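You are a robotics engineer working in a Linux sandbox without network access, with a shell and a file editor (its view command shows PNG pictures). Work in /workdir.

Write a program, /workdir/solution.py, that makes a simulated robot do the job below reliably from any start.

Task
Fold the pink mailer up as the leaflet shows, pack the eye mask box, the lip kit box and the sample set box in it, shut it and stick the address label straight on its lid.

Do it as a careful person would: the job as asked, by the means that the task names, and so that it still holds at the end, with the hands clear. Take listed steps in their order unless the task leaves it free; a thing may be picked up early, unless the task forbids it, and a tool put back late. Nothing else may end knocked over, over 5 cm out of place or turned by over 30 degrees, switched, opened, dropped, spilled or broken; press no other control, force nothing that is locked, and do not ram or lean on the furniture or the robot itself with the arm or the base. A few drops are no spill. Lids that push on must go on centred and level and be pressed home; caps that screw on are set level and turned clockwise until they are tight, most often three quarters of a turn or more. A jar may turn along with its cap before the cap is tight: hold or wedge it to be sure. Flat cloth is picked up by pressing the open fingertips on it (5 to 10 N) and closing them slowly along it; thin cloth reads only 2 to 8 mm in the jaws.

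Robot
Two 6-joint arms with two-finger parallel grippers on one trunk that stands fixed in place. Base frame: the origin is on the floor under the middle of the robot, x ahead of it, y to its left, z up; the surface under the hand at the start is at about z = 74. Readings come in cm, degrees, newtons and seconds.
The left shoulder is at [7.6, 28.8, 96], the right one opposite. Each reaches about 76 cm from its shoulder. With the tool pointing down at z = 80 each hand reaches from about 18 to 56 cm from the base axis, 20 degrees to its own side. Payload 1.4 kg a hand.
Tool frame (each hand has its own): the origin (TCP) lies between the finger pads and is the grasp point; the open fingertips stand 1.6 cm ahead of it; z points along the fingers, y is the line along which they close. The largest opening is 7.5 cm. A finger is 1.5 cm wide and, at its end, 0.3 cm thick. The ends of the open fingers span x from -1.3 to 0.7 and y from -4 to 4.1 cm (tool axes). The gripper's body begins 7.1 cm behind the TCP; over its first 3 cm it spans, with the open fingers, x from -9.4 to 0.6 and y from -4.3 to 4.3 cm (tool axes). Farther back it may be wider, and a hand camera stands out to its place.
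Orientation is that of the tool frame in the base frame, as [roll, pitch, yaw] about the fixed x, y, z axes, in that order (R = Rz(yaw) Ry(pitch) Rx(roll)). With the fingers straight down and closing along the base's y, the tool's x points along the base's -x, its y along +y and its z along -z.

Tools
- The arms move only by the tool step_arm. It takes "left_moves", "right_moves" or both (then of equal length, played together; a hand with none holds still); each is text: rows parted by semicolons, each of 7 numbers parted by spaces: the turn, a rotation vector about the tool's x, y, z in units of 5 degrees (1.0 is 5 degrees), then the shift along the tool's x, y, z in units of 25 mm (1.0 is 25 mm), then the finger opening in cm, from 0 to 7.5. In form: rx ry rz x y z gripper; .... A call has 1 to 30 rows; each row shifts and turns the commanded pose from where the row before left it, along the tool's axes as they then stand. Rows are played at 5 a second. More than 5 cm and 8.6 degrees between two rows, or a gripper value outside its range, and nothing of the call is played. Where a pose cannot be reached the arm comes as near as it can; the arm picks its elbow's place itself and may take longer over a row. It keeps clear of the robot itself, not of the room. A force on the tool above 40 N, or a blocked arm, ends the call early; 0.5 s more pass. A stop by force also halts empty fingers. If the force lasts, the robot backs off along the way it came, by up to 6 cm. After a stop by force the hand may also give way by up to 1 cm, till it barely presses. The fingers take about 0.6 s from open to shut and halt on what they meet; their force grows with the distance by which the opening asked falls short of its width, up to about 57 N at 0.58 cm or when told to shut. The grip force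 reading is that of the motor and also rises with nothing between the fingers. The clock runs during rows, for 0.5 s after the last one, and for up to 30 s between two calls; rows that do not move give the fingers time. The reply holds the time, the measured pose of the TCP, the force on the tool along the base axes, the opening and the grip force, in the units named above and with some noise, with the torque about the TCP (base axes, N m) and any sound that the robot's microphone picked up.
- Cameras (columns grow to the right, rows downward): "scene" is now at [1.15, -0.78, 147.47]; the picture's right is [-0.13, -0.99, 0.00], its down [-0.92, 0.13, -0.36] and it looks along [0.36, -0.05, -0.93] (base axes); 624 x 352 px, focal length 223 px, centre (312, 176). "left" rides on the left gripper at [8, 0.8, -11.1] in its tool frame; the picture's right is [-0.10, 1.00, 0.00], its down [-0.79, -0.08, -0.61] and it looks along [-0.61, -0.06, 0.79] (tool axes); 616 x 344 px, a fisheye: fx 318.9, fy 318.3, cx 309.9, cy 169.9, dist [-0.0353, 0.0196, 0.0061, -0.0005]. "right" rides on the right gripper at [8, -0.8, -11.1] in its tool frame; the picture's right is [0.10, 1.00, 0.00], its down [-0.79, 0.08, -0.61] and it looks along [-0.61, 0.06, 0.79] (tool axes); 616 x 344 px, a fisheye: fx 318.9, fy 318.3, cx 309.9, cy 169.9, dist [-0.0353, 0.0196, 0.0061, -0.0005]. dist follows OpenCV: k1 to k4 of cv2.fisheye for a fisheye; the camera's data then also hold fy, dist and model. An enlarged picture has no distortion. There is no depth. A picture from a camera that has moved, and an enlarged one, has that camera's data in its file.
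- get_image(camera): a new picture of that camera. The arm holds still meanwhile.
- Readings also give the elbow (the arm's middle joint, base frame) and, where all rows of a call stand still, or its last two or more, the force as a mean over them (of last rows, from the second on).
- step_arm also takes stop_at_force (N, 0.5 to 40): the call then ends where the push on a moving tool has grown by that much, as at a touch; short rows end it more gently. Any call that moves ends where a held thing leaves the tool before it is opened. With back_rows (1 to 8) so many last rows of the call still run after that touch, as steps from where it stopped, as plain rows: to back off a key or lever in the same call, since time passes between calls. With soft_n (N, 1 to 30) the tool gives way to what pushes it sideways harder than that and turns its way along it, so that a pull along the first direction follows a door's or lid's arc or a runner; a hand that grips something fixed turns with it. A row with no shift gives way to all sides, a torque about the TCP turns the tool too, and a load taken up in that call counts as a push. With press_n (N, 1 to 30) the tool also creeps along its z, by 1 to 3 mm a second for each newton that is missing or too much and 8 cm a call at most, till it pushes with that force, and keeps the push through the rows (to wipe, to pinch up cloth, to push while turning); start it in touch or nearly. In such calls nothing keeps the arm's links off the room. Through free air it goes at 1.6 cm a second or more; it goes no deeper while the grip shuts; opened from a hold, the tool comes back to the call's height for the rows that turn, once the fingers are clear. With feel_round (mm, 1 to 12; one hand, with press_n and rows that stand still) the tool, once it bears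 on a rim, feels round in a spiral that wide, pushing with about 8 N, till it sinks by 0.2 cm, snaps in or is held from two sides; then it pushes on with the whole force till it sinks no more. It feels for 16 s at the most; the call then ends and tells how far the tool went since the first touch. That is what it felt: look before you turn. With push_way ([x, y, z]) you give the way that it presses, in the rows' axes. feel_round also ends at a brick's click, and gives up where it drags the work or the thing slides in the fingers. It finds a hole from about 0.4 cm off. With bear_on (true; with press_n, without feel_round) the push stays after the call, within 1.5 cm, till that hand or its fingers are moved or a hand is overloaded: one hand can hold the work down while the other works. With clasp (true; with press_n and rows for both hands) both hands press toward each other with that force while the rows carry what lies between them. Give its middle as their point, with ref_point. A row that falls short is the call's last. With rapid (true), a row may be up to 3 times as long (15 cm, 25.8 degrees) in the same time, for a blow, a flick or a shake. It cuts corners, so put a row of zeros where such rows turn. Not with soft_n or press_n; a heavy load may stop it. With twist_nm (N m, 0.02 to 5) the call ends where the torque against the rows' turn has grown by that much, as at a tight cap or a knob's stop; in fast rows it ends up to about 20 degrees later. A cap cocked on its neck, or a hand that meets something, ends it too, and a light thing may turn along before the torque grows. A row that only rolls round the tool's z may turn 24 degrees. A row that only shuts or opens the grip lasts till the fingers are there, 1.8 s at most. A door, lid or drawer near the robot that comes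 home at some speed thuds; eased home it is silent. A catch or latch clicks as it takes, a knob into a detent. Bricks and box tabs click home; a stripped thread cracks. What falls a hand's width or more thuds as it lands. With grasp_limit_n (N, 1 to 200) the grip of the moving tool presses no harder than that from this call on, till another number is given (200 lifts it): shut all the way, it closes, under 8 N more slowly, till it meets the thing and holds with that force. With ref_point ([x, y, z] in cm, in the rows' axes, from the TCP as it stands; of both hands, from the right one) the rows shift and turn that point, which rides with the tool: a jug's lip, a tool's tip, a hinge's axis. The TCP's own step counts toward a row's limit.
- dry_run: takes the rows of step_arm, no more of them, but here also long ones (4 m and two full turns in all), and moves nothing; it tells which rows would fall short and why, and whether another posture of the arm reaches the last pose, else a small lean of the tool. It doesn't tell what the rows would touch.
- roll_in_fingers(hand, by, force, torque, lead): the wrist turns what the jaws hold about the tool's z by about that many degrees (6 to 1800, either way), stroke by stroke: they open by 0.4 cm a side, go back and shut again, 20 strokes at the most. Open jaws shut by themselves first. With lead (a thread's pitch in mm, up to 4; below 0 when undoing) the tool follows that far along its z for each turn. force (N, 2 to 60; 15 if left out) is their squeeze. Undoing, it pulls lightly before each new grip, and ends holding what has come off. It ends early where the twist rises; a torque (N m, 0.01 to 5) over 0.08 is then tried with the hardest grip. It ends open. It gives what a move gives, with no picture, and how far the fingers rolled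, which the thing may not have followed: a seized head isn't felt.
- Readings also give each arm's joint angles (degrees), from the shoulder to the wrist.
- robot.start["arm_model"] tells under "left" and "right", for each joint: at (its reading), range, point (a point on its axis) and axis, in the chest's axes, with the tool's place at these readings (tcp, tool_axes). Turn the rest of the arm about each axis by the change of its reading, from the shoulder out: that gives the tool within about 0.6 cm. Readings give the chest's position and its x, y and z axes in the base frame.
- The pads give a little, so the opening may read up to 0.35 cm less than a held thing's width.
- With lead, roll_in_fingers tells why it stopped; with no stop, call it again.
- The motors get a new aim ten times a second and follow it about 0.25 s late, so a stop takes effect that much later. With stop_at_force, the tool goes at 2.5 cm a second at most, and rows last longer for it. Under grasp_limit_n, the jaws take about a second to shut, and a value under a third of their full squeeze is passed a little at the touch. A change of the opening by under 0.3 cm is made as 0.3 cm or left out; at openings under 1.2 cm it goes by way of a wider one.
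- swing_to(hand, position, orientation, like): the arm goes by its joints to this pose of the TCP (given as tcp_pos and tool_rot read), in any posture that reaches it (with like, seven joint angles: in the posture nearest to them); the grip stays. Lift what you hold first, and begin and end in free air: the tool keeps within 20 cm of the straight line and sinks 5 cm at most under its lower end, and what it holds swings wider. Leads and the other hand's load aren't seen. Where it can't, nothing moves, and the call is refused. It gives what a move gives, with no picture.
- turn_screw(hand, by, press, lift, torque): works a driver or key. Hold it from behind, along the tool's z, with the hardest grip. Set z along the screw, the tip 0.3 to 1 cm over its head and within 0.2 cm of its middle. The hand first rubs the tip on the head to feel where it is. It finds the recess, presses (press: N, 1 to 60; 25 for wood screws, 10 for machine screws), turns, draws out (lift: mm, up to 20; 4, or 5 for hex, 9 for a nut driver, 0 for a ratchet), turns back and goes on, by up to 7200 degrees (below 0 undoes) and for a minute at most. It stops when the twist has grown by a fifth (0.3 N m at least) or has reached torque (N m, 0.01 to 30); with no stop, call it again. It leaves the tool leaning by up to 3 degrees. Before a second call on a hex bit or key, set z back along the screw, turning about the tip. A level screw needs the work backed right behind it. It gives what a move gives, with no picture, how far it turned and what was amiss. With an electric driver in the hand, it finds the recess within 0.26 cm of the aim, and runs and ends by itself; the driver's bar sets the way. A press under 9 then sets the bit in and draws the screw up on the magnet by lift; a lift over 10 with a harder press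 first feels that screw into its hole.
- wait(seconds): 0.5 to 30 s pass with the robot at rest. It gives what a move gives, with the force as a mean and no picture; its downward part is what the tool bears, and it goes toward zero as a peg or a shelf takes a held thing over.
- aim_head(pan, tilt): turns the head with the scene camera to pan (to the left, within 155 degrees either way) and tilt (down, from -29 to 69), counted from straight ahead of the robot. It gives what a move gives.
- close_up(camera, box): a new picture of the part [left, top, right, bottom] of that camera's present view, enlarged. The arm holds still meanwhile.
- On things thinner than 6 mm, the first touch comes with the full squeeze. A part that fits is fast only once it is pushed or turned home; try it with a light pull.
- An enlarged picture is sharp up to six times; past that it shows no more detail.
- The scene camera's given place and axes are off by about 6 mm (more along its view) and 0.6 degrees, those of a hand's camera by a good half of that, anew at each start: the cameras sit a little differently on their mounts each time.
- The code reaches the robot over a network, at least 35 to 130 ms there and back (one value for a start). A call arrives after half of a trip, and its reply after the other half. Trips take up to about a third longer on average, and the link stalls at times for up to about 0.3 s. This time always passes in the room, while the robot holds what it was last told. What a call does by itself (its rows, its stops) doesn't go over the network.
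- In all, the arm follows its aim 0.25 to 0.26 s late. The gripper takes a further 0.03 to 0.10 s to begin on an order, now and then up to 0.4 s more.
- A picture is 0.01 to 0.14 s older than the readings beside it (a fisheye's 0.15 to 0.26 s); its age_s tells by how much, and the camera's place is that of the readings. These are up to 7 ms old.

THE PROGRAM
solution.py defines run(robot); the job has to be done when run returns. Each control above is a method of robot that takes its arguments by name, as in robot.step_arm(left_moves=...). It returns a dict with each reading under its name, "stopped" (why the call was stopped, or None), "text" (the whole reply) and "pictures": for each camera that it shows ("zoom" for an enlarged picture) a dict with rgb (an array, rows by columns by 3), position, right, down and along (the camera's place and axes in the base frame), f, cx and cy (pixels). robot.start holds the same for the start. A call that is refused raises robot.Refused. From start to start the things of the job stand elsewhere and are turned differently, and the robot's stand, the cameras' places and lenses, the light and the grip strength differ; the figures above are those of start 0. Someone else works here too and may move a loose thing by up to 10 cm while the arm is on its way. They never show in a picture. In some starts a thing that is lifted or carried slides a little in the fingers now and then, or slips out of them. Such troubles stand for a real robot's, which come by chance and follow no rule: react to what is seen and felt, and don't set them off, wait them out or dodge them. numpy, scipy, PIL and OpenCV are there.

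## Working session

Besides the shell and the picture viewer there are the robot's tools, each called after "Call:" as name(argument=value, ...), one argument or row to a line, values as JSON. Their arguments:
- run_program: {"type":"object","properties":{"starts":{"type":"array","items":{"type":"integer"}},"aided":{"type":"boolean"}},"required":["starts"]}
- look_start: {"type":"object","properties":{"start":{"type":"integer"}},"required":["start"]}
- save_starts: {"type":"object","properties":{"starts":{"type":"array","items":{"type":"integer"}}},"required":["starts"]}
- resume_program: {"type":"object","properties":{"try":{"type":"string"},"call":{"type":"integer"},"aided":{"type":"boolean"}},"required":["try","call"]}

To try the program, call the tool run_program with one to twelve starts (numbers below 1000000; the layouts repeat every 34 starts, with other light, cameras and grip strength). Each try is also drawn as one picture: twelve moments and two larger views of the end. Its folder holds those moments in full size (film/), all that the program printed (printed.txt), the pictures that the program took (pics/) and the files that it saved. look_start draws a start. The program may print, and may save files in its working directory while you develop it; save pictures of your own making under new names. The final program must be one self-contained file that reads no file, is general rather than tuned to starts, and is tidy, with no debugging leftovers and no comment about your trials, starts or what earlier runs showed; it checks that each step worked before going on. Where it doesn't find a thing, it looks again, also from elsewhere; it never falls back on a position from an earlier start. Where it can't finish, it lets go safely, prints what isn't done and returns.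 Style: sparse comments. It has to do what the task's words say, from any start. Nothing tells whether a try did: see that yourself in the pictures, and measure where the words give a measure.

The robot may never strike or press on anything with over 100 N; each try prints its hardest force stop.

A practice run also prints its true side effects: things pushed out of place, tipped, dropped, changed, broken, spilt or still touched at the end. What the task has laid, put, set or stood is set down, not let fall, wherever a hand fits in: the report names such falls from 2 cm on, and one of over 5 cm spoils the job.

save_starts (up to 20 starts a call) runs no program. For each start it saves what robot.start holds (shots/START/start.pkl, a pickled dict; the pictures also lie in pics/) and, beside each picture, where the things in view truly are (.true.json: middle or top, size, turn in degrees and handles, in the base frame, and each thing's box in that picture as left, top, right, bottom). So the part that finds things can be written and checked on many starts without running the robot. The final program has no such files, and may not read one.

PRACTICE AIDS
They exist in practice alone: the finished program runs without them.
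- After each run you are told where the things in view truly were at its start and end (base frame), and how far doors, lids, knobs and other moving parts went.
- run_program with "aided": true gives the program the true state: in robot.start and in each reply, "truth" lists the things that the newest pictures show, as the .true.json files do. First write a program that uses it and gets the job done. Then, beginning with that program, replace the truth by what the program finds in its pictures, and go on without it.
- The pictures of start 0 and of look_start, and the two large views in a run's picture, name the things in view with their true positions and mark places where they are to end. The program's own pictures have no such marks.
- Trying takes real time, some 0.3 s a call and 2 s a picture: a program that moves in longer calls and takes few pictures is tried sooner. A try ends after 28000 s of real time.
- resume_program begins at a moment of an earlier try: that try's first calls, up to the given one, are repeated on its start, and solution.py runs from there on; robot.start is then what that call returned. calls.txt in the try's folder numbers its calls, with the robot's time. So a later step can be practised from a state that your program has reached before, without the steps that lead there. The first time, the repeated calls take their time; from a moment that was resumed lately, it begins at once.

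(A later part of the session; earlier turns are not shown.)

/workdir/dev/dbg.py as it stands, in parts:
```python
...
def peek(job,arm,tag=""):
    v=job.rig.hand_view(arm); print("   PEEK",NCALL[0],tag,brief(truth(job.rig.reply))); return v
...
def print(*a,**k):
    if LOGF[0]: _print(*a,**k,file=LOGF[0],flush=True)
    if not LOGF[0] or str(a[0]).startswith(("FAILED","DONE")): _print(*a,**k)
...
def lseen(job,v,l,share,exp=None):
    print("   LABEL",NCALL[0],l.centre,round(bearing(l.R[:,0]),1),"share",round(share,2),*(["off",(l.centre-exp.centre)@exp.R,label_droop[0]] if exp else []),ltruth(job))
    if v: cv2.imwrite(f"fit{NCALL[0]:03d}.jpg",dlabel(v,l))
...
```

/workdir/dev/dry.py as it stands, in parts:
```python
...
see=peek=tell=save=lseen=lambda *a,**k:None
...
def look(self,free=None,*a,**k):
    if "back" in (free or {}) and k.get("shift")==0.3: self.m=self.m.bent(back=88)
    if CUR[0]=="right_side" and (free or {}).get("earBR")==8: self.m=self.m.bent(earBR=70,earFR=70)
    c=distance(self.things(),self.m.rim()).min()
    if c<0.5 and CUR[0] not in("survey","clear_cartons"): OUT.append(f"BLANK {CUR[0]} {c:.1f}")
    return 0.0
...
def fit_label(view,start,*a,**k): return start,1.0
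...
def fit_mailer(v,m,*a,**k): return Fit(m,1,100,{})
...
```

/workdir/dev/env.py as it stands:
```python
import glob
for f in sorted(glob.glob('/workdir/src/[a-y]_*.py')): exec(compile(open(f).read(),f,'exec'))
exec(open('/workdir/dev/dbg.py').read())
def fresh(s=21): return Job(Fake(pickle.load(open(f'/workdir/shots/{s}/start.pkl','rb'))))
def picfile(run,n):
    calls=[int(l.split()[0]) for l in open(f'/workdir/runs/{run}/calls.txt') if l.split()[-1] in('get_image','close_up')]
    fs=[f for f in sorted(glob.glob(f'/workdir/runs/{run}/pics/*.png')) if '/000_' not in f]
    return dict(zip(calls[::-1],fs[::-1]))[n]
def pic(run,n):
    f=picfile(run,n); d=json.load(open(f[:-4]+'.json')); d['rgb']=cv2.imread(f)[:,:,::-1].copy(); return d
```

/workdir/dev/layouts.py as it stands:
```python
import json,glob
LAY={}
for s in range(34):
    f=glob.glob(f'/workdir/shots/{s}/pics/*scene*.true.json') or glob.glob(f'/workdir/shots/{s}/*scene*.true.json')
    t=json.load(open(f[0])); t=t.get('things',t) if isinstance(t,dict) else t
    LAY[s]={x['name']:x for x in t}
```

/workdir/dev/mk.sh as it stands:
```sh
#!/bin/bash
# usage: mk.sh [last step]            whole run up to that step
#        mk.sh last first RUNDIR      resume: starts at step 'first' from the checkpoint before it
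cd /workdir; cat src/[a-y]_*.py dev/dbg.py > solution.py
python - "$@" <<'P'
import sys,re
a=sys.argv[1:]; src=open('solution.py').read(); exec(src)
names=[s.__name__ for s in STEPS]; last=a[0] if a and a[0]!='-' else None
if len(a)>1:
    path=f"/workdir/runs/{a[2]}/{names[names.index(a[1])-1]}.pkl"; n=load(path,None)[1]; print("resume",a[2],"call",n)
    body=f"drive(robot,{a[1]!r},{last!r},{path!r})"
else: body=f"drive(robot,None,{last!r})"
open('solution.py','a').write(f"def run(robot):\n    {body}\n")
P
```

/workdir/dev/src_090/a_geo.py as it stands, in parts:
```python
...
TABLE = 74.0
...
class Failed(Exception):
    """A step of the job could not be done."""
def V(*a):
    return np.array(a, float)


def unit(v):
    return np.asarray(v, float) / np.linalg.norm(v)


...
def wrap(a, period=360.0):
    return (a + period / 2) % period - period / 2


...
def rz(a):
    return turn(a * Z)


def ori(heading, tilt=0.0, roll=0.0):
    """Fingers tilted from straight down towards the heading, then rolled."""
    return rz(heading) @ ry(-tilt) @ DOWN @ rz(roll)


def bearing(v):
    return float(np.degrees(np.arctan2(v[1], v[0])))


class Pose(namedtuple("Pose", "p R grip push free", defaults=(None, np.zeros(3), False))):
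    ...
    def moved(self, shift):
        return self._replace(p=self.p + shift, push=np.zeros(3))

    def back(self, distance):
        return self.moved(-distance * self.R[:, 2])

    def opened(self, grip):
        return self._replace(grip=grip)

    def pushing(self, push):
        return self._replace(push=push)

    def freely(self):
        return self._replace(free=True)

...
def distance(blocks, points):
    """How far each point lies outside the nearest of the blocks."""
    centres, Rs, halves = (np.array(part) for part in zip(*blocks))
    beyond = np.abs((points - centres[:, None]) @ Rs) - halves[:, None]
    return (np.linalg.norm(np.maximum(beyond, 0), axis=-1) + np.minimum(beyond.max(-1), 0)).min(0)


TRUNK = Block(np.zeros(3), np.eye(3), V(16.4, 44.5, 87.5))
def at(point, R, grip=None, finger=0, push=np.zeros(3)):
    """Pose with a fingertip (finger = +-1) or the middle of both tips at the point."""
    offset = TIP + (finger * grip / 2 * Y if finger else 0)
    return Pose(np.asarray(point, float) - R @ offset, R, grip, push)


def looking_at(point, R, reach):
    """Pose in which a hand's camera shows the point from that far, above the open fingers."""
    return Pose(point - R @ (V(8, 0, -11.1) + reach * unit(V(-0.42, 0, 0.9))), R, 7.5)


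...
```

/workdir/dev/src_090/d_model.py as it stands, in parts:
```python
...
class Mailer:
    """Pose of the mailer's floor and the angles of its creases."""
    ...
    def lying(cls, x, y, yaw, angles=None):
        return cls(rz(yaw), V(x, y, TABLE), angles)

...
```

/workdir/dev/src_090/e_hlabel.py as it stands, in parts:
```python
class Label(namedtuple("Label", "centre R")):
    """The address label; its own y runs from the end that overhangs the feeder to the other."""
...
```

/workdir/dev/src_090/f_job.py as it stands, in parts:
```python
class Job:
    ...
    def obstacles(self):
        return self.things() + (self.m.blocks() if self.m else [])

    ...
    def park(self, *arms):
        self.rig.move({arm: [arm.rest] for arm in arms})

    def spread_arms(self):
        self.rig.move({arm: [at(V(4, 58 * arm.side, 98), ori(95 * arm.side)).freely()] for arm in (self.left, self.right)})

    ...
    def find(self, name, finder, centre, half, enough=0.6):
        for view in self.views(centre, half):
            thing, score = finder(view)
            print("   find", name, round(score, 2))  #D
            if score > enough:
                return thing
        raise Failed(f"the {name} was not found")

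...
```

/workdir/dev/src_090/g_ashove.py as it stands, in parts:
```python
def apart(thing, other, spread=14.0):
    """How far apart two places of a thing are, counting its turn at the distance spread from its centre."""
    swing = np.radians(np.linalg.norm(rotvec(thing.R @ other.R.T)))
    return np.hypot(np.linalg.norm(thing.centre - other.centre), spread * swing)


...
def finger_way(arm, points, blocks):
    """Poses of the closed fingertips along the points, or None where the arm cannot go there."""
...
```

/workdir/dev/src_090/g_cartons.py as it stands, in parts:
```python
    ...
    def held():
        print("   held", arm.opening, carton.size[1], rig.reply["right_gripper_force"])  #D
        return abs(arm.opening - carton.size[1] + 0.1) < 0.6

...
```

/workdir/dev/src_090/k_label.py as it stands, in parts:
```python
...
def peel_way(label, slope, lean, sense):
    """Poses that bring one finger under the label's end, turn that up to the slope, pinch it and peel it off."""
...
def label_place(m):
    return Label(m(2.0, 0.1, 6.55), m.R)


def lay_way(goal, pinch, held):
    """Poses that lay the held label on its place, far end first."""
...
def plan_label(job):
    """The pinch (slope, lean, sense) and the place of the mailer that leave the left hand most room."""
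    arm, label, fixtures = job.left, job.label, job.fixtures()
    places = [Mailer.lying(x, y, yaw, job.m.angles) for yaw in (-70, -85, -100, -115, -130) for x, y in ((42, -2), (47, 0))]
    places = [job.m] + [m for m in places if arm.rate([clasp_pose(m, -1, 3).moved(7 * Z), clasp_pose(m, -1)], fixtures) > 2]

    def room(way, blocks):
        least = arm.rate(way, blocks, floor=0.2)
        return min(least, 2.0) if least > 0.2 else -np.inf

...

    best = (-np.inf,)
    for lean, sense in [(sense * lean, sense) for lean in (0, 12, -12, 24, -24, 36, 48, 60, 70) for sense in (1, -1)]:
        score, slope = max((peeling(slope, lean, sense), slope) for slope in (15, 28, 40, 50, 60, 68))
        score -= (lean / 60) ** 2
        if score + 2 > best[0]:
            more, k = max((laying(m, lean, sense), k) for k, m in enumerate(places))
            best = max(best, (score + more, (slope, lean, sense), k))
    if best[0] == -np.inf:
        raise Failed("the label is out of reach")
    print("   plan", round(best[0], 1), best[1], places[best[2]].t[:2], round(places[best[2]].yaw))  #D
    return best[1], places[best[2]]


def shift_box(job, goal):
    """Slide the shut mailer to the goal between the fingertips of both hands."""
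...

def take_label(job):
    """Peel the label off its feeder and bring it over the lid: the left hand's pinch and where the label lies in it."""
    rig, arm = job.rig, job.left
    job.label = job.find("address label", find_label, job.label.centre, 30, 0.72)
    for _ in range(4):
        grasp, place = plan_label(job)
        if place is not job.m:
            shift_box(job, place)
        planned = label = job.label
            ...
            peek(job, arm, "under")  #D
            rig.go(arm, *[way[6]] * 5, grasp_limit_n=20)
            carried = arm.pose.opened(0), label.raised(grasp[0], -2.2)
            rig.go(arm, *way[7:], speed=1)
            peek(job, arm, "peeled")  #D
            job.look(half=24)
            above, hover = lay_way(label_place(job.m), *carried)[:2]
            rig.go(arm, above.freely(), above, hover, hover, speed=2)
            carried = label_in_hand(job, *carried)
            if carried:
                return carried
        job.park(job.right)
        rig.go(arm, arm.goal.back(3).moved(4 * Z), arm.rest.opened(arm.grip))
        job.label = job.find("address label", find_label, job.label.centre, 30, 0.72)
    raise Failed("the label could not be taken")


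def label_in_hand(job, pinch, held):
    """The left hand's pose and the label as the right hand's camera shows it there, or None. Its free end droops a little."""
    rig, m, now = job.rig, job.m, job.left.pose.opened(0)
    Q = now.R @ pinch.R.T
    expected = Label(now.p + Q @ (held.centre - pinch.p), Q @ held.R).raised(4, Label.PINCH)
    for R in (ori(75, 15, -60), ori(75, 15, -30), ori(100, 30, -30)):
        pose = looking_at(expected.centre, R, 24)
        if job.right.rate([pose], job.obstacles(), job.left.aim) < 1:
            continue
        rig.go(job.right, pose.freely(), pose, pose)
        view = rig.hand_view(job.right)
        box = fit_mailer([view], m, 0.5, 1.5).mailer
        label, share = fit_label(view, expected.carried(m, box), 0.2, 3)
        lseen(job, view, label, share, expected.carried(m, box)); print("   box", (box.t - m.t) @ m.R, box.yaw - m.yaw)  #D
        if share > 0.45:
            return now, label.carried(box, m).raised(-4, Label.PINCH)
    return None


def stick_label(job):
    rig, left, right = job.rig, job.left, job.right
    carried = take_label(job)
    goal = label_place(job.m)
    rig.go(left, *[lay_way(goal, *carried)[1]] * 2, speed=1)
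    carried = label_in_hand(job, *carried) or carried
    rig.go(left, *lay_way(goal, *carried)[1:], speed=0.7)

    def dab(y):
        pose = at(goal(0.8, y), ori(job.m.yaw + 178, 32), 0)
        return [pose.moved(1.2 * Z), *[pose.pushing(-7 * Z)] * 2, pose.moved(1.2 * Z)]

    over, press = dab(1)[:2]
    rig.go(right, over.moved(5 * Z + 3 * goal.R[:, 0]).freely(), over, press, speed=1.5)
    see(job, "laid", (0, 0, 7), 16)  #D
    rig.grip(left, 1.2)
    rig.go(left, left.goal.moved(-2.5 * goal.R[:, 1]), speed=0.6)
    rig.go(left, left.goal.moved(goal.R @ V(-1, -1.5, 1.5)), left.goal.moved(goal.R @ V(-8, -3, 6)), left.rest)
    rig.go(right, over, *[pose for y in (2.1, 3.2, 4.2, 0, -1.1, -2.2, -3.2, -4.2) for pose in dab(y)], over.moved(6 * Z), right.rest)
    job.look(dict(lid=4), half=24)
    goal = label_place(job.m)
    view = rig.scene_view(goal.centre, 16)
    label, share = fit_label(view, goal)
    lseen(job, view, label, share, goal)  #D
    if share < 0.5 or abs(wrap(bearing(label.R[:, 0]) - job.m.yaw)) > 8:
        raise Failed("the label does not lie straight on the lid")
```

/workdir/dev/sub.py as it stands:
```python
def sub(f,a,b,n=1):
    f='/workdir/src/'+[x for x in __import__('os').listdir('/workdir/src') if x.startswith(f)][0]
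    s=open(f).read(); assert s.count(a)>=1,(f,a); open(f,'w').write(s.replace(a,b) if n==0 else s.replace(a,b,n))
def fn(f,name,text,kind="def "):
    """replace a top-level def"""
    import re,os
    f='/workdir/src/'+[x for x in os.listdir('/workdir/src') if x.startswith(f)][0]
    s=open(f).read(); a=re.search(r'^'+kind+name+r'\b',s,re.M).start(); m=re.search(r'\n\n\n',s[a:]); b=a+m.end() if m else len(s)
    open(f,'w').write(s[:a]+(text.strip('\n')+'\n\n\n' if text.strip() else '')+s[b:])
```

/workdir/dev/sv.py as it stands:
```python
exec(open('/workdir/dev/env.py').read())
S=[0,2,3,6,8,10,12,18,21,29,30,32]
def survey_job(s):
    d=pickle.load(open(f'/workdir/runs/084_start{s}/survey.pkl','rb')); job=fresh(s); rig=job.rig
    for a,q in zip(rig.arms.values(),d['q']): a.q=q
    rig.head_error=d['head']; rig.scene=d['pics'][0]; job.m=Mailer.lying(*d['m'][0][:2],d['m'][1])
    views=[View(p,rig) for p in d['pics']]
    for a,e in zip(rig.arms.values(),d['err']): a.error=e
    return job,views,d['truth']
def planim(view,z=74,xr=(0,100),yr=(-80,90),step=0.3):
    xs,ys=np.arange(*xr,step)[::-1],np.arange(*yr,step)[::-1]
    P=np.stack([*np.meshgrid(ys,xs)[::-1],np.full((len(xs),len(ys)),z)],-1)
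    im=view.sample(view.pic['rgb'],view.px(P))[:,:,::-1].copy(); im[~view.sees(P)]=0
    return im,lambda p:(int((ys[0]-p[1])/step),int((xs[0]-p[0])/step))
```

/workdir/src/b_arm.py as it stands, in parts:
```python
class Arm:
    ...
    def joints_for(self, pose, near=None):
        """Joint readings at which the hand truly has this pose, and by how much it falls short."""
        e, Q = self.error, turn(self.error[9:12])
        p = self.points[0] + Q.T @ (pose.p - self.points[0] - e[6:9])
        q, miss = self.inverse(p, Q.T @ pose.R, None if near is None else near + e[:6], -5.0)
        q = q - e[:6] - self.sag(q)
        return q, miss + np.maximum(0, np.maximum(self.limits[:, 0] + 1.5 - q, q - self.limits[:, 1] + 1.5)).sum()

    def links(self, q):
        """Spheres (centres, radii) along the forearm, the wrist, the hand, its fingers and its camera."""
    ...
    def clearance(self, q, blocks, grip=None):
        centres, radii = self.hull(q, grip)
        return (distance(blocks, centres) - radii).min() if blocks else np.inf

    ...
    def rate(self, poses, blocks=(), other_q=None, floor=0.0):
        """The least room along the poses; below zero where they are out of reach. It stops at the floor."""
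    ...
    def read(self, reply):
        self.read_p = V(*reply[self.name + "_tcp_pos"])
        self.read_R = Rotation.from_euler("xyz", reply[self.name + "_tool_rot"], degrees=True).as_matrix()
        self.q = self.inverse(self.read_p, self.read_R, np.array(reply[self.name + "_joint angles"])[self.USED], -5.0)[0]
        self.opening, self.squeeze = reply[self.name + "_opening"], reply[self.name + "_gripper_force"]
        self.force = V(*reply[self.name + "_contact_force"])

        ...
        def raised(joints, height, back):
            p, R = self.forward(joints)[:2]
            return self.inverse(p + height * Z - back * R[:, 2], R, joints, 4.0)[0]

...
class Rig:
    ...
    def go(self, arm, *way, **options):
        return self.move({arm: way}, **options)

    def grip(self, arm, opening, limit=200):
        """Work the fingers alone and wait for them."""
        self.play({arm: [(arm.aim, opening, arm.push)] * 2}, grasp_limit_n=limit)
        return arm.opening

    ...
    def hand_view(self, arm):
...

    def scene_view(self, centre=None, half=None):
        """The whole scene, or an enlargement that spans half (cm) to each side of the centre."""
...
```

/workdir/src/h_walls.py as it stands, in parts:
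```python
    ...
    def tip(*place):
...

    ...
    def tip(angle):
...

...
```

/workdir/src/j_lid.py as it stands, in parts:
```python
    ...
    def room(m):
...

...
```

View /workdir/m1.png

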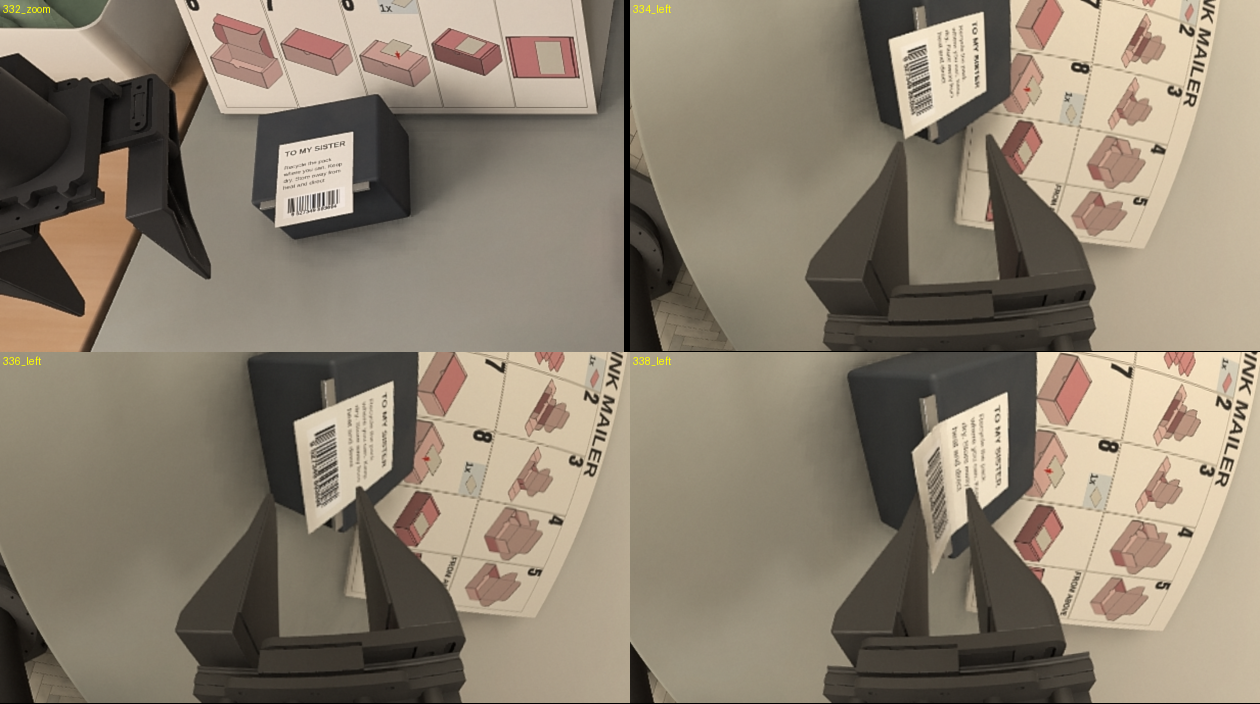

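```bash
cd /workdir && cat > /tmp/ed.py <<'E'
exec(open('/workdir/dev/sub.py').read())
fn('k_label','take_label','''
def locate_label(job):
    job.label = job.find("address label", find_label, job.label.centre, 30, 0.72)


def nudge_feeder(job):
    """Drag the feeder 3 cm away from the trunk, with a fingertip on its top behind the label."""
    rig, arm, spot = job.rig, job.left, job.label(0, 6)
    way = finger_way(arm, [spot, spot + 3 * X], job.leaflet)
    if not way:
        return
    rig.go(arm, way[0].moved(5 * Z).freely(), way[0].moved(Z), way[0].pushing(-10 * Z), speed=1.5)
    start = arm.tip()
    for lead in np.arange(1.4, 10, 0.7):
        rig.go(arm, way[0].moved(lead * X).pushing(-10 * Z), speed=0.5)
        print("   nudge", lead, arm.tip() - start, arm.force)  #D
        if (arm.tip() - start)[0] > 2.9:
            break
    rig.go(arm, arm.pose.opened(0), arm.pose.opened(0).moved(6 * Z), arm.rest)
    job.spread_arms()
    locate_label(job)
    job.park(job.left, job.right)


def take_label(job):
    """Peel the label off its feeder: the left hand's pinch and where the label lies in it, or None if it has moved."""
    rig, arm = job.rig, job.left
    grasp, place = plan_label(job)
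    if place is not job.m:
        shift_box(job, place)
    label = job.label
    for k in range(2):
        pose = peel_way(label, *grasp)[k]
        rig.go(arm, *[pose.freely()][k:], pose, pose)
        view = rig.hand_view(arm)
        label, share = fit_label(view, label, 0.5)
        lseen(job, view, label, share)  #D
        if share < 0.4 or apart(label, job.label, 8) > 3:
            rig.go(arm, pose.back(3).moved(4 * Z), arm.rest)
            return None
    way = peel_way(label, *grasp)
    rig.go(arm, *way[1:6], speed=0.8)
    peek(job, arm, "under")  #D
    rig.go(arm, *[way[6]] * 5, grasp_limit_n=20)
    carried = arm.pose.opened(0), label.raised(grasp[0], -2.2)
    rig.go(arm, *way[7:], speed=1)
    peek(job, arm, "peeled")  #D
    return carried
''')
fn('k_label','label_in_hand','''
def label_in_hand(job, pinch, held):
    """Correct the label's place in the left hand by a look from the right one. Its free end droops a little."""
    rig, m, now = job.rig, job.m, job.left.pose.opened(0)
    Q = now.R @ pinch.R.T
    expected = Label(now.p + Q @ (held.centre - pinch.p), Q @ held.R).raised(4, Label.PINCH)
    for reach, angles in [(reach, angles) for reach in (24, 28) for angles in ((75, 15, -60), (75, 15, -30), (100, 30, -30))]:
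        pose = looking_at(expected.centre, ori(*angles), reach)
        if job.right.rate([pose], job.obstacles(), job.left.aim) < 1:
            continue
        rig.go(job.right, pose.freely(), pose, pose)
        view = rig.hand_view(job.right)
        box = fit_mailer([view], m, 0.5, 1.5).mailer
        label, share = fit_label(view, expected.carried(m, box), 0.2, 3)
        lseen(job, view, label, share, expected.carried(m, box)); print("   box", (box.t - m.t) @ m.R, box.yaw - m.yaw)  #D
        if share > 0.45:
            return now, label.carried(box, m).raised(-4, Label.PINCH)
    return pinch, held
''')
fn('k_label','stick_label','''
def lay_label(job, carried):
    """Lay the label on the lid, slide the left hand off it while the right one holds it, and press it on all along."""
    rig, left, right = job.rig, job.left, job.right
    job.look(half=24)
    goal = label_place(job.m)
    above = lay_way(goal, *carried)[0]
    rig.go(left, above.freely(), above, speed=2)
    for _ in range(2):
        rig.go(left, *[lay_way(goal, *carried)[1]] * 2, speed=1.5)
        carried = label_in_hand(job, *carried)
    rig.go(left, *lay_way(goal, *carried)[1:], speed=0.7)

    def dab(y):
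        pose = at(goal(0.8, y), ori(job.m.yaw + 178, 32), 0)
        return [pose.moved(1.2 * Z), *[pose.pushing(-7 * Z)] * 2, pose.moved(1.2 * Z)]

    over, press = dab(1)[:2]
    rig.go(right, over.moved(5 * Z + 3 * goal.R[:, 0]).freely(), over, press, speed=1.5)
    see(job, "laid", (0, 0, 7), 16)  #D
    rig.grip(left, 1.2)
    rig.go(left, left.goal.moved(-2.5 * goal.R[:, 1]), speed=0.6)
    rig.go(left, left.goal.moved(goal.R @ V(-1, -1.5, 1.5)), left.goal.moved(goal.R @ V(-8, -3, 6)), left.rest)
    rig.go(right, over, *[pose for y in (2.1, 3.2, 4.2, 0, -1.1, -2.2, -3.2, -4.2) for pose in dab(y)], over.moved(6 * Z), right.rest)


def stick_label(job):
    locate_label(job)
    if distance([TRUNK], job.label(0, -4.75)[None])[0] < 4:
        nudge_feeder(job)
    for _ in range(4):
        carried = take_label(job)
        if carried:
            lay_label(job, carried)
            job.look(dict(lid=4), half=24)
            view = job.rig.scene_view(label_place(job.m).centre, 16)
            label, share = fit_label(view, label_place(job.m))
            lseen(job, view, label, share, label_place(job.m))  #D
            if share > 0.5 and abs(wrap(bearing(label.R[:, 0]) - job.m.yaw)) > 8:
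                raise Failed("the label lies askew")
            if share > 0.5:
                return
        locate_label(job)
        job.park(job.left, job.right)
    raise Failed("the label could not be taken")
''')
E
python /tmp/ed.py; sed -n 30,107p dev/dry.py
```

```text
        if "carton" not in where: sets.append(("cartons",[c.block for c in job.cartons.values()]))
        for n,b in sets:
            c=min(a.clearance(p[0],b,p[1]) for p in P)
            if c<0.7: OUT.append(f"HIT {where} {a.name[0]} {n} {c:.1f}")
        if w[0].free and job.m:
            n=len(a.travel(a.aim,a.grip,w[0] if w[0].grip is not None else w[0].opened(a.grip),self.obstacles())); c=min(a.clearance(p[0],job.m.blocks(),p[1]) for p in P[:n])
            if c<0.3: OUT.append(f"HIT {where} {a.name[0]} mailer {c:.1f}")
    return _move(self,ways,speed,spin,**o)
Rig.move=move
see=peek=tell=save=lseen=lambda *a,**k:None
Rig.hand_view=Rig.scene_view=lambda *a:None
def look(self,free=None,*a,**k):
    if "back" in (free or {}) and k.get("shift")==0.3: self.m=self.m.bent(back=88)
    if CUR[0]=="right_side" and (free or {}).get("earBR")==8: self.m=self.m.bent(earBR=70,earFR=70)
    c=distance(self.things(),self.m.rim()).min()
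    if c<0.5 and CUR[0] not in("survey","clear_cartons"): OUT.append(f"BLANK {CUR[0]} {c:.1f}")
    return 0.0
Job.look=look
def locate_carton(job,name):
    if getattr(job,"raked",None): job.cartons[name]=job.cartons[name]._replace(centre=job.cartons[name].centre+job.raked[0]); job.raked=None
_rake=rake_carton
def rake_carton(job,c): OUT.append(f"RAKE {c.name} {c.centre[:2]}"); _rake(job,c); job.raked=[-6.5*unit((c.centre-V(42,-32,0))*(1,1,0))]
_mc=move_carton; GOAL=[None]
def move_carton(job,name,goal,*r):
    WIDTH[0]=goal.size[1]; GOAL[0]=goal
    try: return _mc(job,name,goal,*r)
    finally: WIDTH[0]=0.66
def refit_carton(view,c): return c,1.0
def find_carton(view,name,table): return GOAL[0],0.0
class FV:
    red=0
    def sample(s,*a): return np.zeros((1,1))
    def px(s,*a): return 0
Rig.hand_view=lambda *a:FV()
def fit_label(view,start,*a,**k): return start,1.0
def find_label(view): return JOB[0].label,1.0
def shows_front_rim(job): return True
class Silhouette:
    def __init__(s,*a): pass
    def best_angle(s,m,c,_): return m.bent(lid=90)
def fit_mailer(v,m,*a,**k): return Fit(m,1,100,{})
brief=truth=lambda *a:""
def setup(s,rng=None):
    L=LAY[s%34]; job=JOB[0]=fresh(s%34); m=L['pink mailer']; lb=L['address label']
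    v=survey_job(s)[1][0] if s in S else View(job.rig.scene,job.rig); t=find_table(v); c=t.centre+t.half
    if s not in S and not (55<c[1]-m['centre'][1]<70 and 19<c[1]-lb['centre'][1]<31): c[1]=(m['centre'][1]+62+lb['centre'][1]+25)/2; t=t._replace(centre=c-t.half)
    lf=find_leaflet(v,t) if s in S else (Block(c+V(-15,-21.5,13.3),rz(-90)@rx(60),V(21,14.85,.3)),1)
    g=globals(); ft,fl=g['find_table'],g['find_leaflet']; g['find_table']=lambda v:t; g['find_leaflet']=lambda v,t:lf
    map_room(job,None); g['find_table'],g['find_leaflet']=ft,fl
    real=sorted(glob.glob(f'/workdir/runs/*_start{s%34}/survey.pkl')+glob.glob(f'/workdir/runs/*_start{s%34+34}/survey.pkl'))
    if real and int(real[-1].split('/')[-2][:3])>=87:
        j=load(real[-1],None)[0]; job.table,job.wall,job.leaflet=j.table,j.wall,j.leaflet
    job.label=Label(V(*lb['centre']),rz(lb['yaw'])); job.m=Mailer.lying(*m['centre'][:2],m['yaw'])
    job.cartons={n:Carton(n,V(*L[n]['centre']),L[n]['yaw']) for n in Carton.KINDS}
    return job
def survey(job):
    job.spread_arms()
    for a in (job.right,job.left):
        n=len(calibration_views(job,a))
        if n<3: OUT.append(f"VIEWS {a.name} {n}")
STEPS[0]=survey
def dry(s):
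    job=setup(s); OUT.clear(); ROWS[0]=0; buf=io.StringIO(); t0=time.time(); last=os.environ.get("LAST")
    with contextlib.redirect_stdout(buf):
        for step in STEPS:
            CUR[0]=step.__name__
            try: step(job)
            except Exception as e: OUT.append(f"FAILED {CUR[0]} {e!r} "+" ".join(f"{f.name}:{f.lineno}" for f in traceback.extract_tb(e.__traceback__)[1:4])); break
            if CUR[0]==last: break
    notes=[l.strip() for l in buf.getvalue().split("\n") if os.environ.get("V") or l.strip().startswith(("places","scooped","plan","shove"))]
    if os.environ.get("Q"):
        for o in dict.fromkeys(OUT): print(s,o)
        return job
    print(f"== {s} sim {ROWS[0]:.0f}s cpu {time.time()-t0:.0f}s |"," | ".join(notes).replace("Ear(side=","(").replace("wall=","").replace("finger=","").replace(" 0.66",""))
    if OUT: print("     "+"; ".join(dict.fromkeys(OUT)))
    return job
if __name__=="__main__":
    for s in ([int(a) for a in sys.argv[1:]] or range(34)): dry(s)
```

```bash
cd /workdir && sed -i 's/^def shows_front_rim(job): return True/def shows_front_rim(job): return True\ndef lid_is_shut(job): return True\n_nf=nudge_feeder\ndef nudge_feeder(job): _nf(job); job.label=job.label._replace(centre=job.label.centre+3*X)/' dev/dry.py && (for s in 0 12 11; do python dev/dry.py $s > /tmp/d$s.txt 2>&1 & done; wait; cut -c1-700 /tmp/d0.txt /tmp/d12.txt /tmp/d11.txt)
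```

```text
== 0 sim 259s cpu 12s | places [ 0. -3.] -4 | scooped 0
     FAILED clamp_walls Failed('the back wall could not be set upright') clamp_walls:378
== 12 sim 260s cpu 12s | places [0. 0.] -4 | scooped 0
     FAILED clamp_walls Failed('the back wall could not be set upright') clamp_walls:378
== 11 sim 272s cpu 14s | places [0. 0.] -6 | scooped 0
     FAILED clamp_walls Failed('the back wall could not be set upright') clamp_walls:378
```

```bash
cd /workdir && sed -n 1,29p dev/dry.py | cut -c1-200
```

```text
# offline kinematic dry run: python dev/dry.py [starts...]   (env V=1 verbose, FIRST/LAST steps)
import sys,os,io,contextlib,builtins
exec(open('/workdir/dev/sv.py').read()); exec(open('/workdir/dev/layouts.py').read())
OUT=[]; CUR=[""]; JOB=[None]; ROWS=[0]
def _c(self,name,**a):
    NCALL[0]+=1
    for arm in self.arms.values():
        arm.q=arm.aim.copy(); arm.read_p,arm.read_R=arm.forward(arm.q)[:2]
        arm.opening=arm.grip if arm.grip>0.05 else WIDTH[0]
    ROWS[0]+=max([a.get(k,"").count(";")+1 for k in("left_moves","right_moves")])*0.2+0.6+a.get("seconds",0)
    self.clicks+=1; self.reply=dict(stopped=None,text="",time_s=0,right_gripper_force=0,left_gripper_force=0); return self.reply
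Rig.call=_c; WIDTH=[0.66]
_move=Rig.move
def move(self,ways,speed=3.0,spin=6.5,**o):
    job=JOB[0]; cn={a:a.counts(w,speed,spin) for a,w in ways.items()}
    if o.get("together"): cn=dict.fromkeys(ways,np.max(list(cn.values()),0))
    pl={a:a.plan(ways[a],cn[a],self.obstacles()) if a in ways else [(a.aim,a.grip,0)] for a in (self.left,self.right)}
    st=[f for f in traceback.extract_stack() if '/src/' in f.filename and f.name not in('go','park')][-1]; where=f"{st.name}:{st.lineno}"
    l,r=pl[self.left],pl[self.right]
    g=min(self.left.gap(l[min(i,len(l)-1)][0],r[min(i,len(r)-1)][0]) for i in range(max(len(l),len(r))))
    if g<1: OUT.append(f"GAP {where} {g:.1f}")
    for a,w in ways.items():
        P=pl[a]; rm=[a.room(p[0]) for p in P]
        if min(rm)<0.6:
            q=P[int(np.argmin(rm))][0]; mg=np.minimum(q-a.limits[:,0],a.limits[:,1]-q)
            OUT.append(f"ROOM {where} {a.name[0]} {min(rm):.1f}"+(f" J{mg.argmin()+1}" if mg.min()/3<=min(rm)+.01 else ""))
        miss=max([a.joints_for(p,P[min(int(np.sum(cn[a][:i+1]))-1,len(P)-1)][0])[1] for i,p in enumerate(w) if not p.free],default=0)
        if miss>0.3: OUT.append(f"MISS {where} {a.name[0]} {miss:.1f}")
        sets=[("wall",job.wall),("leaflet",job.leaflet),("feeder",job.label.blocks[:1] if job.label else [])]
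```

```bash
cd /workdir && sed -i 's/arm.opening=arm.grip if arm.grip>0.05 else WIDTH\[0\]/arm.opening=arm.grip if arm.grip>0.05 else 0.25 if any(f.name=="clamp_ears" for f in traceback.extract_stack()) else WIDTH[0]; arm.squeeze=5/' dev/dry.py && (for s in 0 12 11 29; do python dev/dry.py $s > /tmp/d$s.txt 2>&1 & done; wait; cut -c1-700 /tmp/d0.txt /tmp/d12.txt /tmp/d11.txt /tmp/d29.txt)
```

```text
== 0 sim 488s cpu 68s | places [ 0. -3.] -4 | scooped 0 | plan wings [39.  2.] -87 2.4
     ROOM push_ear:279 l 0.6; HIT pack:120 r mailer 0.1; HIT nudge_feeder:93 l feeder -0.0; HIT nudge_feeder:96 l feeder -0.0; HIT nudge_feeder:100 l feeder -0.0; FAILED stick_label Failed('the label is out of reach') stick_label:181 take_label:109 plan_label:65
== 12 sim 551s cpu 72s | places [0. 0.] -4 | scooped 0 | plan wings [36.  4.] -83 2.1 | plan 2.3 (68, 0, 1) [42.  7.] -76
     ROOM push_ear:279 l 0.6; HIT pack:120 r mailer 0.1; HIT nudge_feeder:93 l feeder -0.0; HIT nudge_feeder:96 l feeder -0.0; HIT nudge_feeder:100 l feeder -0.0
== 11 sim 557s cpu 72s | places [0. 0.] -6 | scooped 0 | plan wings [36.  2.] -87 2.2 | plan 3.2 (40, 12, -1) [47.  0.] -100
     ROOM push_ear:279 l 0.6; HIT pack:120 r mailer 0.1
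== 29 sim 561s cpu 73s | places [0. 0.] -4 | scooped 0 | plan wings [39.  0.] -91 2.2 | plan 3.1 (40, 0, -1) [47.  0.] -115
     ROOM push_ear:279 l 0.6; HIT pack:120 r mailer 0.1
```

```bash
cd /workdir && cat > dev/t.py <<'E'
exec(open('/workdir/dev/env.py').read())
job=fresh(0); job.m=Mailer.lying(42,7,-76,dict(front=90,back=90,lid=90,tuck=90,outerL=90,outerR=90,topL=90,topR=90,innerL=90,innerR=90,earBL=90,earBR=90,earFL=90,earFR=90,wingL=95,wingR=95))
arm=job.left
for x,y,yaw in ((24.4,38.8,-83),(25.4,38.8,-83),(24.4,41,-83),(24.4,38.8,-68),(24.4,38.8,-98)):
  label=job.label=Label(V(x,y,81.5),rz(yaw)); res=[]; print(x,y,yaw)
  for slope in (40,60,68,76,84):
   for lean in (-60,-36,-24,-12,0,12,24,36,60):
    for sense in (1,-1):
        q=None; w=np.full(5,np.inf)
        for pose in peel_way(label,slope,lean,sense):
            q,miss=arm.joints_for(pose,q); c,r=arm.links(q)
            w=np.minimum(w,[-miss,(distance([TRUNK],c)-r).min(),(c[:,2]-r-TABLE)[np.r_[0:21,28:35]].min(),min(*(q-arm.limits[:,0]),*(arm.limits[:,1]-q),arm.limits[2,1]-9-q[2])/3,arm.clearance(q,job.obstacles())])
        if w[0]>-0.1: res.append((w[1:].min(),slope,lean,sense,w[1:],q))
  for r in sorted(res,key=lambda r:-r[0])[:5]: print("  ",round(r[0],1),*r[1:4],r[4].round(1),r[5].round())
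E
python dev/t.py
```

```text
24.4 38.8 -83
   1.4 84 -36 -1 [ 1.4 11.1  2.7  3.5] [ -5. -24. 136.  64. 126.  93.]
   1.4 84 -24 -1 [ 1.4 12.7  2.7  3.6] [-18. -26. 134.  61. 112.  79.]
   1.3 84 0 1 [ 1.3 11.9  3.   3. ] [-14. -25. 134.  64.  89. -97.]
   1.0 84 -12 1 [ 1.  10.7  2.5  2.3] [ -1. -24. 137.  62. 103. -84.]
   1.0 84 -12 -1 [ 1.  12.5  3.6  3.4] [-30. -23. 132.  60.  99.  67.]
25.4 38.8 -83
   2.2 84 -36 -1 [ 2.2 11.1  3.3  3.5] [ -4. -22. 134.  63. 126.  93.]
   2.1 84 0 1 [ 2.1 11.9  3.6  3. ] [-13. -22. 133.  63.  89. -96.]
   2.1 84 -24 -1 [ 2.1 12.7  3.3  3.6] [-17. -24. 133.  60. 113.  80.]
   2.0 84 -12 1 [ 2.  10.7  3.1  2.3] [ -1. -21. 135.  61. 103. -84.]
   1.8 84 -12 -1 [ 1.8 12.5  4.2  3.4] [-29. -21. 131.  60.  99.  68.]
24.4 41 -83
   1.4 84 -36 -1 [ 1.4 11.1  2.4  3.5] [-12. -25. 136.  59. 125.  84.]
   1.4 84 -24 -1 [ 1.4 12.7  3.   3.6] [-25. -25. 134.  57. 111.  71.]
   1.3 84 0 1 [ 1.3 11.9  3.4  3. ] [ -21.  -23.  133.   64.   89. -104.]
   1.0 84 -12 1 [ 1.  10.7  2.5  2.3] [ -9. -24. 137.  61. 102. -92.]
   1.0 84 -12 -1 [ 1.  12.5  4.3  3.4] [-36. -21. 131.  59.  98.  61.]
24.4 38.8 -68
   2.4 84 0 1 [ 2.4 11.8  3.7  3. ] [-12. -22. 132.  63.  91. -80.]
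   2.3 84 -12 1 [ 2.7 10.7  4.4  2.3] [ -1. -17. 132.  63. 104. -68.]
   2.0 84 12 1 [ 2.  12.5  3.8  3.4] [-24. -23. 132.  65.  78. -93.]
   1.8 76 -12 1 [ 1.8 10.8  2.4  2.5] [  2. -25. 138.  59. 107. -65.]
   1.6 76 -24 1 [2.3 9.2 4.1 1.6] [ 11. -15. 137.  61. 118. -53.]
24.4 38.8 -98
   1.4 84 -12 -1 [ 1.4 12.5  3.9  3.4] [-32. -23. 132.  58.  95.  50.]
   1.3 84 -24 -1 [ 1.3 12.8  1.9  3.6] [-21. -30. 137.  55. 108.  59.]
   1.3 84 24 -1 [1.7 9.1 4.5 1.3] [-50.   8. 115.  74.  72.  28.]
   1.2 84 0 -1 [ 1.2 11.8  6.4  3. ] [-40. -13. 127.  62.  85.  42.]
   1.2 84 12 -1 [ 1.2 10.7  6.6  2.3] [-46.  -3. 121.  68.  78.  35.]
```

```bash
cd /workdir && cat > dev/t.py <<'E'
exec(open('/workdir/dev/env.py').read())
job=fresh(0); job.m=Mailer.lying(42,7,-76,dict(front=90,back=90,lid=90,tuck=90,outerL=90,outerR=90,topL=90,topR=90,innerL=90,innerR=90,earBL=90,earBR=90,earFL=90,earFR=90,wingL=95,wingR=95))
arm=job.left
import sys
dx,dy,da=map(float,sys.argv[1:])
c=V(24.9+dx,39.2+dy,81.5); R=rz(-83+da)
label=job.label=Label(c-3.55*R[:,1],R); res=[]
for slope in (15,28,40,50,60,68):
   for lean in (-84,-72,-60,-48,-36,-24,-12,0,12,24,36,48,60,72,84):
    for sense in (1,-1):
        q=None; w=np.full(5,np.inf)
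        for pose in peel_way(label,slope,lean,sense):
            q,miss=arm.joints_for(pose,q); c,r=arm.links(q)
            w=np.minimum(w,[-miss,(distance([TRUNK],c)-r).min(),(c[:,2]-r-TABLE)[np.r_[0:21,28:35]].min(),min(*(q-arm.limits[:,0]),*(arm.limits[:,1]-q),arm.limits[2,1]-9-q[2])/3,arm.clearance(q,job.obstacles())])
            if w[0]<-0.1: break
        if w[0]>-0.1: res.append((w[1:].min(),slope,lean,sense,w[1:],q))
print(dx,dy,da," | ".join(f"{r[0]:.1f} {r[1:4]} {r[4].round(1)}" for r in sorted(res,key=lambda r:-r[0])[:3]))
E
for a in "3 0 0" "4 0 0" "3.5 0 12" "3.5 0 22" "3.5 0 -12" "3.5 0 -22" "3 2.5 0" "3 2.5 -20" "3 -2.5 20" "0 0 25" "0 0 -25" "0 4 -25"; do python dev/t.py $a & done; wait
```

```text
0.0 4.0 -25.0 2.4 (68, 12, -1) [ 2.4 10.7  6.2  2.6] | 2.2 (60, 12, -1) [ 2.2 10.3  6.2  2.4] | 2.1 (50, 12, -1) [2.1 9.5 5.8 2.3]
3.5 0.0 -22.0 2.0 (68, 24, -1) [2.6 9.3 5.2 2. ] | 1.9 (60, 24, -1) [1.9 9.  5.6 1.9] | 1.4 (50, 36, -1) [3.  6.9 2.2 1.4]
3.0 2.5 -20.0 2.2 (68, 12, -1) [ 2.2 10.7  7.8  2.6] | 2.0 (68, 24, -1) [3.7 9.3 4.6 2. ] | 1.9 (60, 24, -1) [3.2 9.  5.  1.9]
0.0 0.0 -25.0 0.8 (60, 36, -1) [0.8 7.3 1.4 1. ] | 0.7 (68, 36, -1) [1.2 7.5 1.4 0.7] | 0.5 (68, 24, -1) [0.5 9.2 4.1 2. ]
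3.5 0.0 -12.0 1.0 (60, 36, -1) [1.1 7.3 4.2 1. ] | 0.7 (68, 36, -1) [1.7 7.5 3.8 0.7] | 0.7 (50, 36, -1) [0.7 6.8 4.4 1.4]
3.5 0.0 12.0 1.4 (68, -24, 1) [1.4 9.2 2.5 2. ] | 1.0 (60, -36, 1) [1.1 7.3 4.  1. ] | 0.7 (68, -36, 1) [2.  7.4 5.2 0.7]
4.0 0.0 0.0 0.2 (68, -36, 1) [0.2 7.4 1.7 0.7] | -0.2 (60, 48, -1) [ 0.1  5.4  3.7 -0.2] | -0.2 (68, -12, -1) [-0.2 12.6  0.   3.6]
3.0 2.5 0.0 0.7 (68, 36, -1) [1.1 7.5 4.9 0.7] | 0.7 (60, 36, -1) [0.7 7.3 5.6 1. ] | 0.5 (40, 48, -1) [0.8 4.7 2.  0.5]
3.0 0.0 0.0 -0.4 (60, 48, -1) [-0.4  5.4  3.4 -0.2] | -0.4 (68, -48, 1) [-0.2  5.4  4.  -0.4] | -0.5 (68, 48, -1) [-0.   5.5  3.  -0.5]
3.0 -2.5 20.0 2.0 (68, -24, 1) [2.4 9.2 5.4 2. ] | 1.6 (68, -12, 1) [ 1.6 10.7  2.6  2.6] | 1.2 (60, -24, 1) [1.2 8.9 4.3 1.9]
3.5 0.0 22.0 2.4 (68, -12, 1) [ 2.4 10.7  2.5  2.6] | 2.0 (68, -24, 1) [3.3 9.2 5.1 2. ] | 1.9 (60, -24, 1) [2.1 8.9 3.8 1.9]
0.0 0.0 25.0 0.7 (68, -36, 1) [1.3 7.4 6.3 0.7] | 0.5 (68, -24, 1) [0.5 9.2 3.7 2. ] | 0.5 (60, -36, 1) [0.5 7.3 6.  1. ]
```

```bash
cd /workdir && cat > /tmp/ed.py <<'E'
exec(open('/workdir/dev/sub.py').read())
fn('k_label','nudge_feeder','''
def nudge_feeder(job):
    """Slide the feeder 3 cm and turn its label away from the trunk, with both fingertips pressed on its top."""
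    rig, arm, label, way = job.rig, job.left, job.label, unit(V(1, 1, 0))

    def pose(lead, share):
        swing = rz(-19 * min(share, 1)) @ label.R
        return at(label(0, 3.55) + lead * way + 2.6 * swing[:, 1], ori(bearing(swing[:, 1])), 7)

    if arm.rate([pose(0, 0).moved(5 * Z), pose(0, 0), pose(3, 1)], job.leaflet) < 0:
        return
    rig.go(arm, pose(0, 0).moved(5 * Z).freely(), pose(0, 0).moved(Z), pose(0, 0).pushing(-10 * Z), speed=1.5)
    start = arm.tip()
    for lead in np.arange(0.7, 10, 0.7):
        rig.go(arm, pose(lead, lead / 2.8).pushing(-10 * Z), speed=0.5, spin=3)
        print("   nudge", lead, arm.tip() - start, arm.force)  #D
        if (arm.tip() - start - pose(0, 1).p + pose(0, 0).p) @ way > 2.7:
            break
    rig.go(arm, arm.pose.opened(7), arm.pose.opened(7).moved(6 * Z), arm.rest)
''')
sub('k_label','''    if best[0] == -np.inf:
        raise Failed("the label is out of reach")
''','''    if best[0] == -np.inf:
        return None
''')
sub('k_label','that leave the left hand most room."""','that leave the left hand most room, or None."""')
sub('k_label','''def take_label(job):''','''def take_label(job, grasp, place):''')
sub('k_label','''    grasp, place = plan_label(job)
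    if place is not job.m:
        shift_box''','''    if place is not job.m:
        shift_box''')
sub('k_label','''    locate_label(job)
    if distance([TRUNK], job.label(0, -4.75)[None])[0] < 4:
        nudge_feeder(job)
    for _ in range(4):
        carried = take_label(job)
''','''    for attempt in range(5):
        job.label = job.find("address label", find_label, job.label.centre, 30, 0.72)
        job.park(job.left, job.right)
        plan = plan_label(job)
        if not plan and not attempt:
            nudge_feeder(job)
        carried = plan and take_label(job, *plan)
''')
sub('k_label','''                return
        locate_label(job)
        job.park(job.left, job.right)
''','''                return
''')
fn('k_label','locate_label','')
E
python /tmp/ed.py; sed -i 's/def nudge_feeder(job): _nf(job); job.label=.*/def nudge_feeder(job): _nf(job); R=rz(-19)@job.label.R; job.label=Label(job.label(0,3.55)+V(2.1,2.1,0)-3.55*R[:,1],R)/' dev/dry.py; (for s in 0 12; do python dev/dry.py $s > /tmp/d$s.txt 2>&1 & done; wait; cut -c1-700 /tmp/d0.txt /tmp/d12.txt)
```

```text
== 0 sim 553s cpu 32s | places [ 0. -3.] -4 | scooped 0 | plan wings [39.  2.] -87 2.4 | plan 1.7 (40, 24, -1) [47.  0.] -100
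     ROOM push_ear:279 l 0.6; HIT pack:120 r mailer 0.1; HIT nudge_feeder:93 l feeder -0.0; HIT nudge_feeder:96 l feeder -0.0; HIT nudge_feeder:100 l feeder -0.0
== 12 sim 548s cpu 32s | places [0. 0.] -4 | scooped 0 | plan wings [36.  4.] -83 2.1 | plan 1.6 (40, 24, -1) [47.  0.] -100
     ROOM push_ear:279 l 0.6; HIT pack:120 r mailer 0.1
```

```bash
cd /workdir && dev/mk.sh
```

```text
(no output)
```

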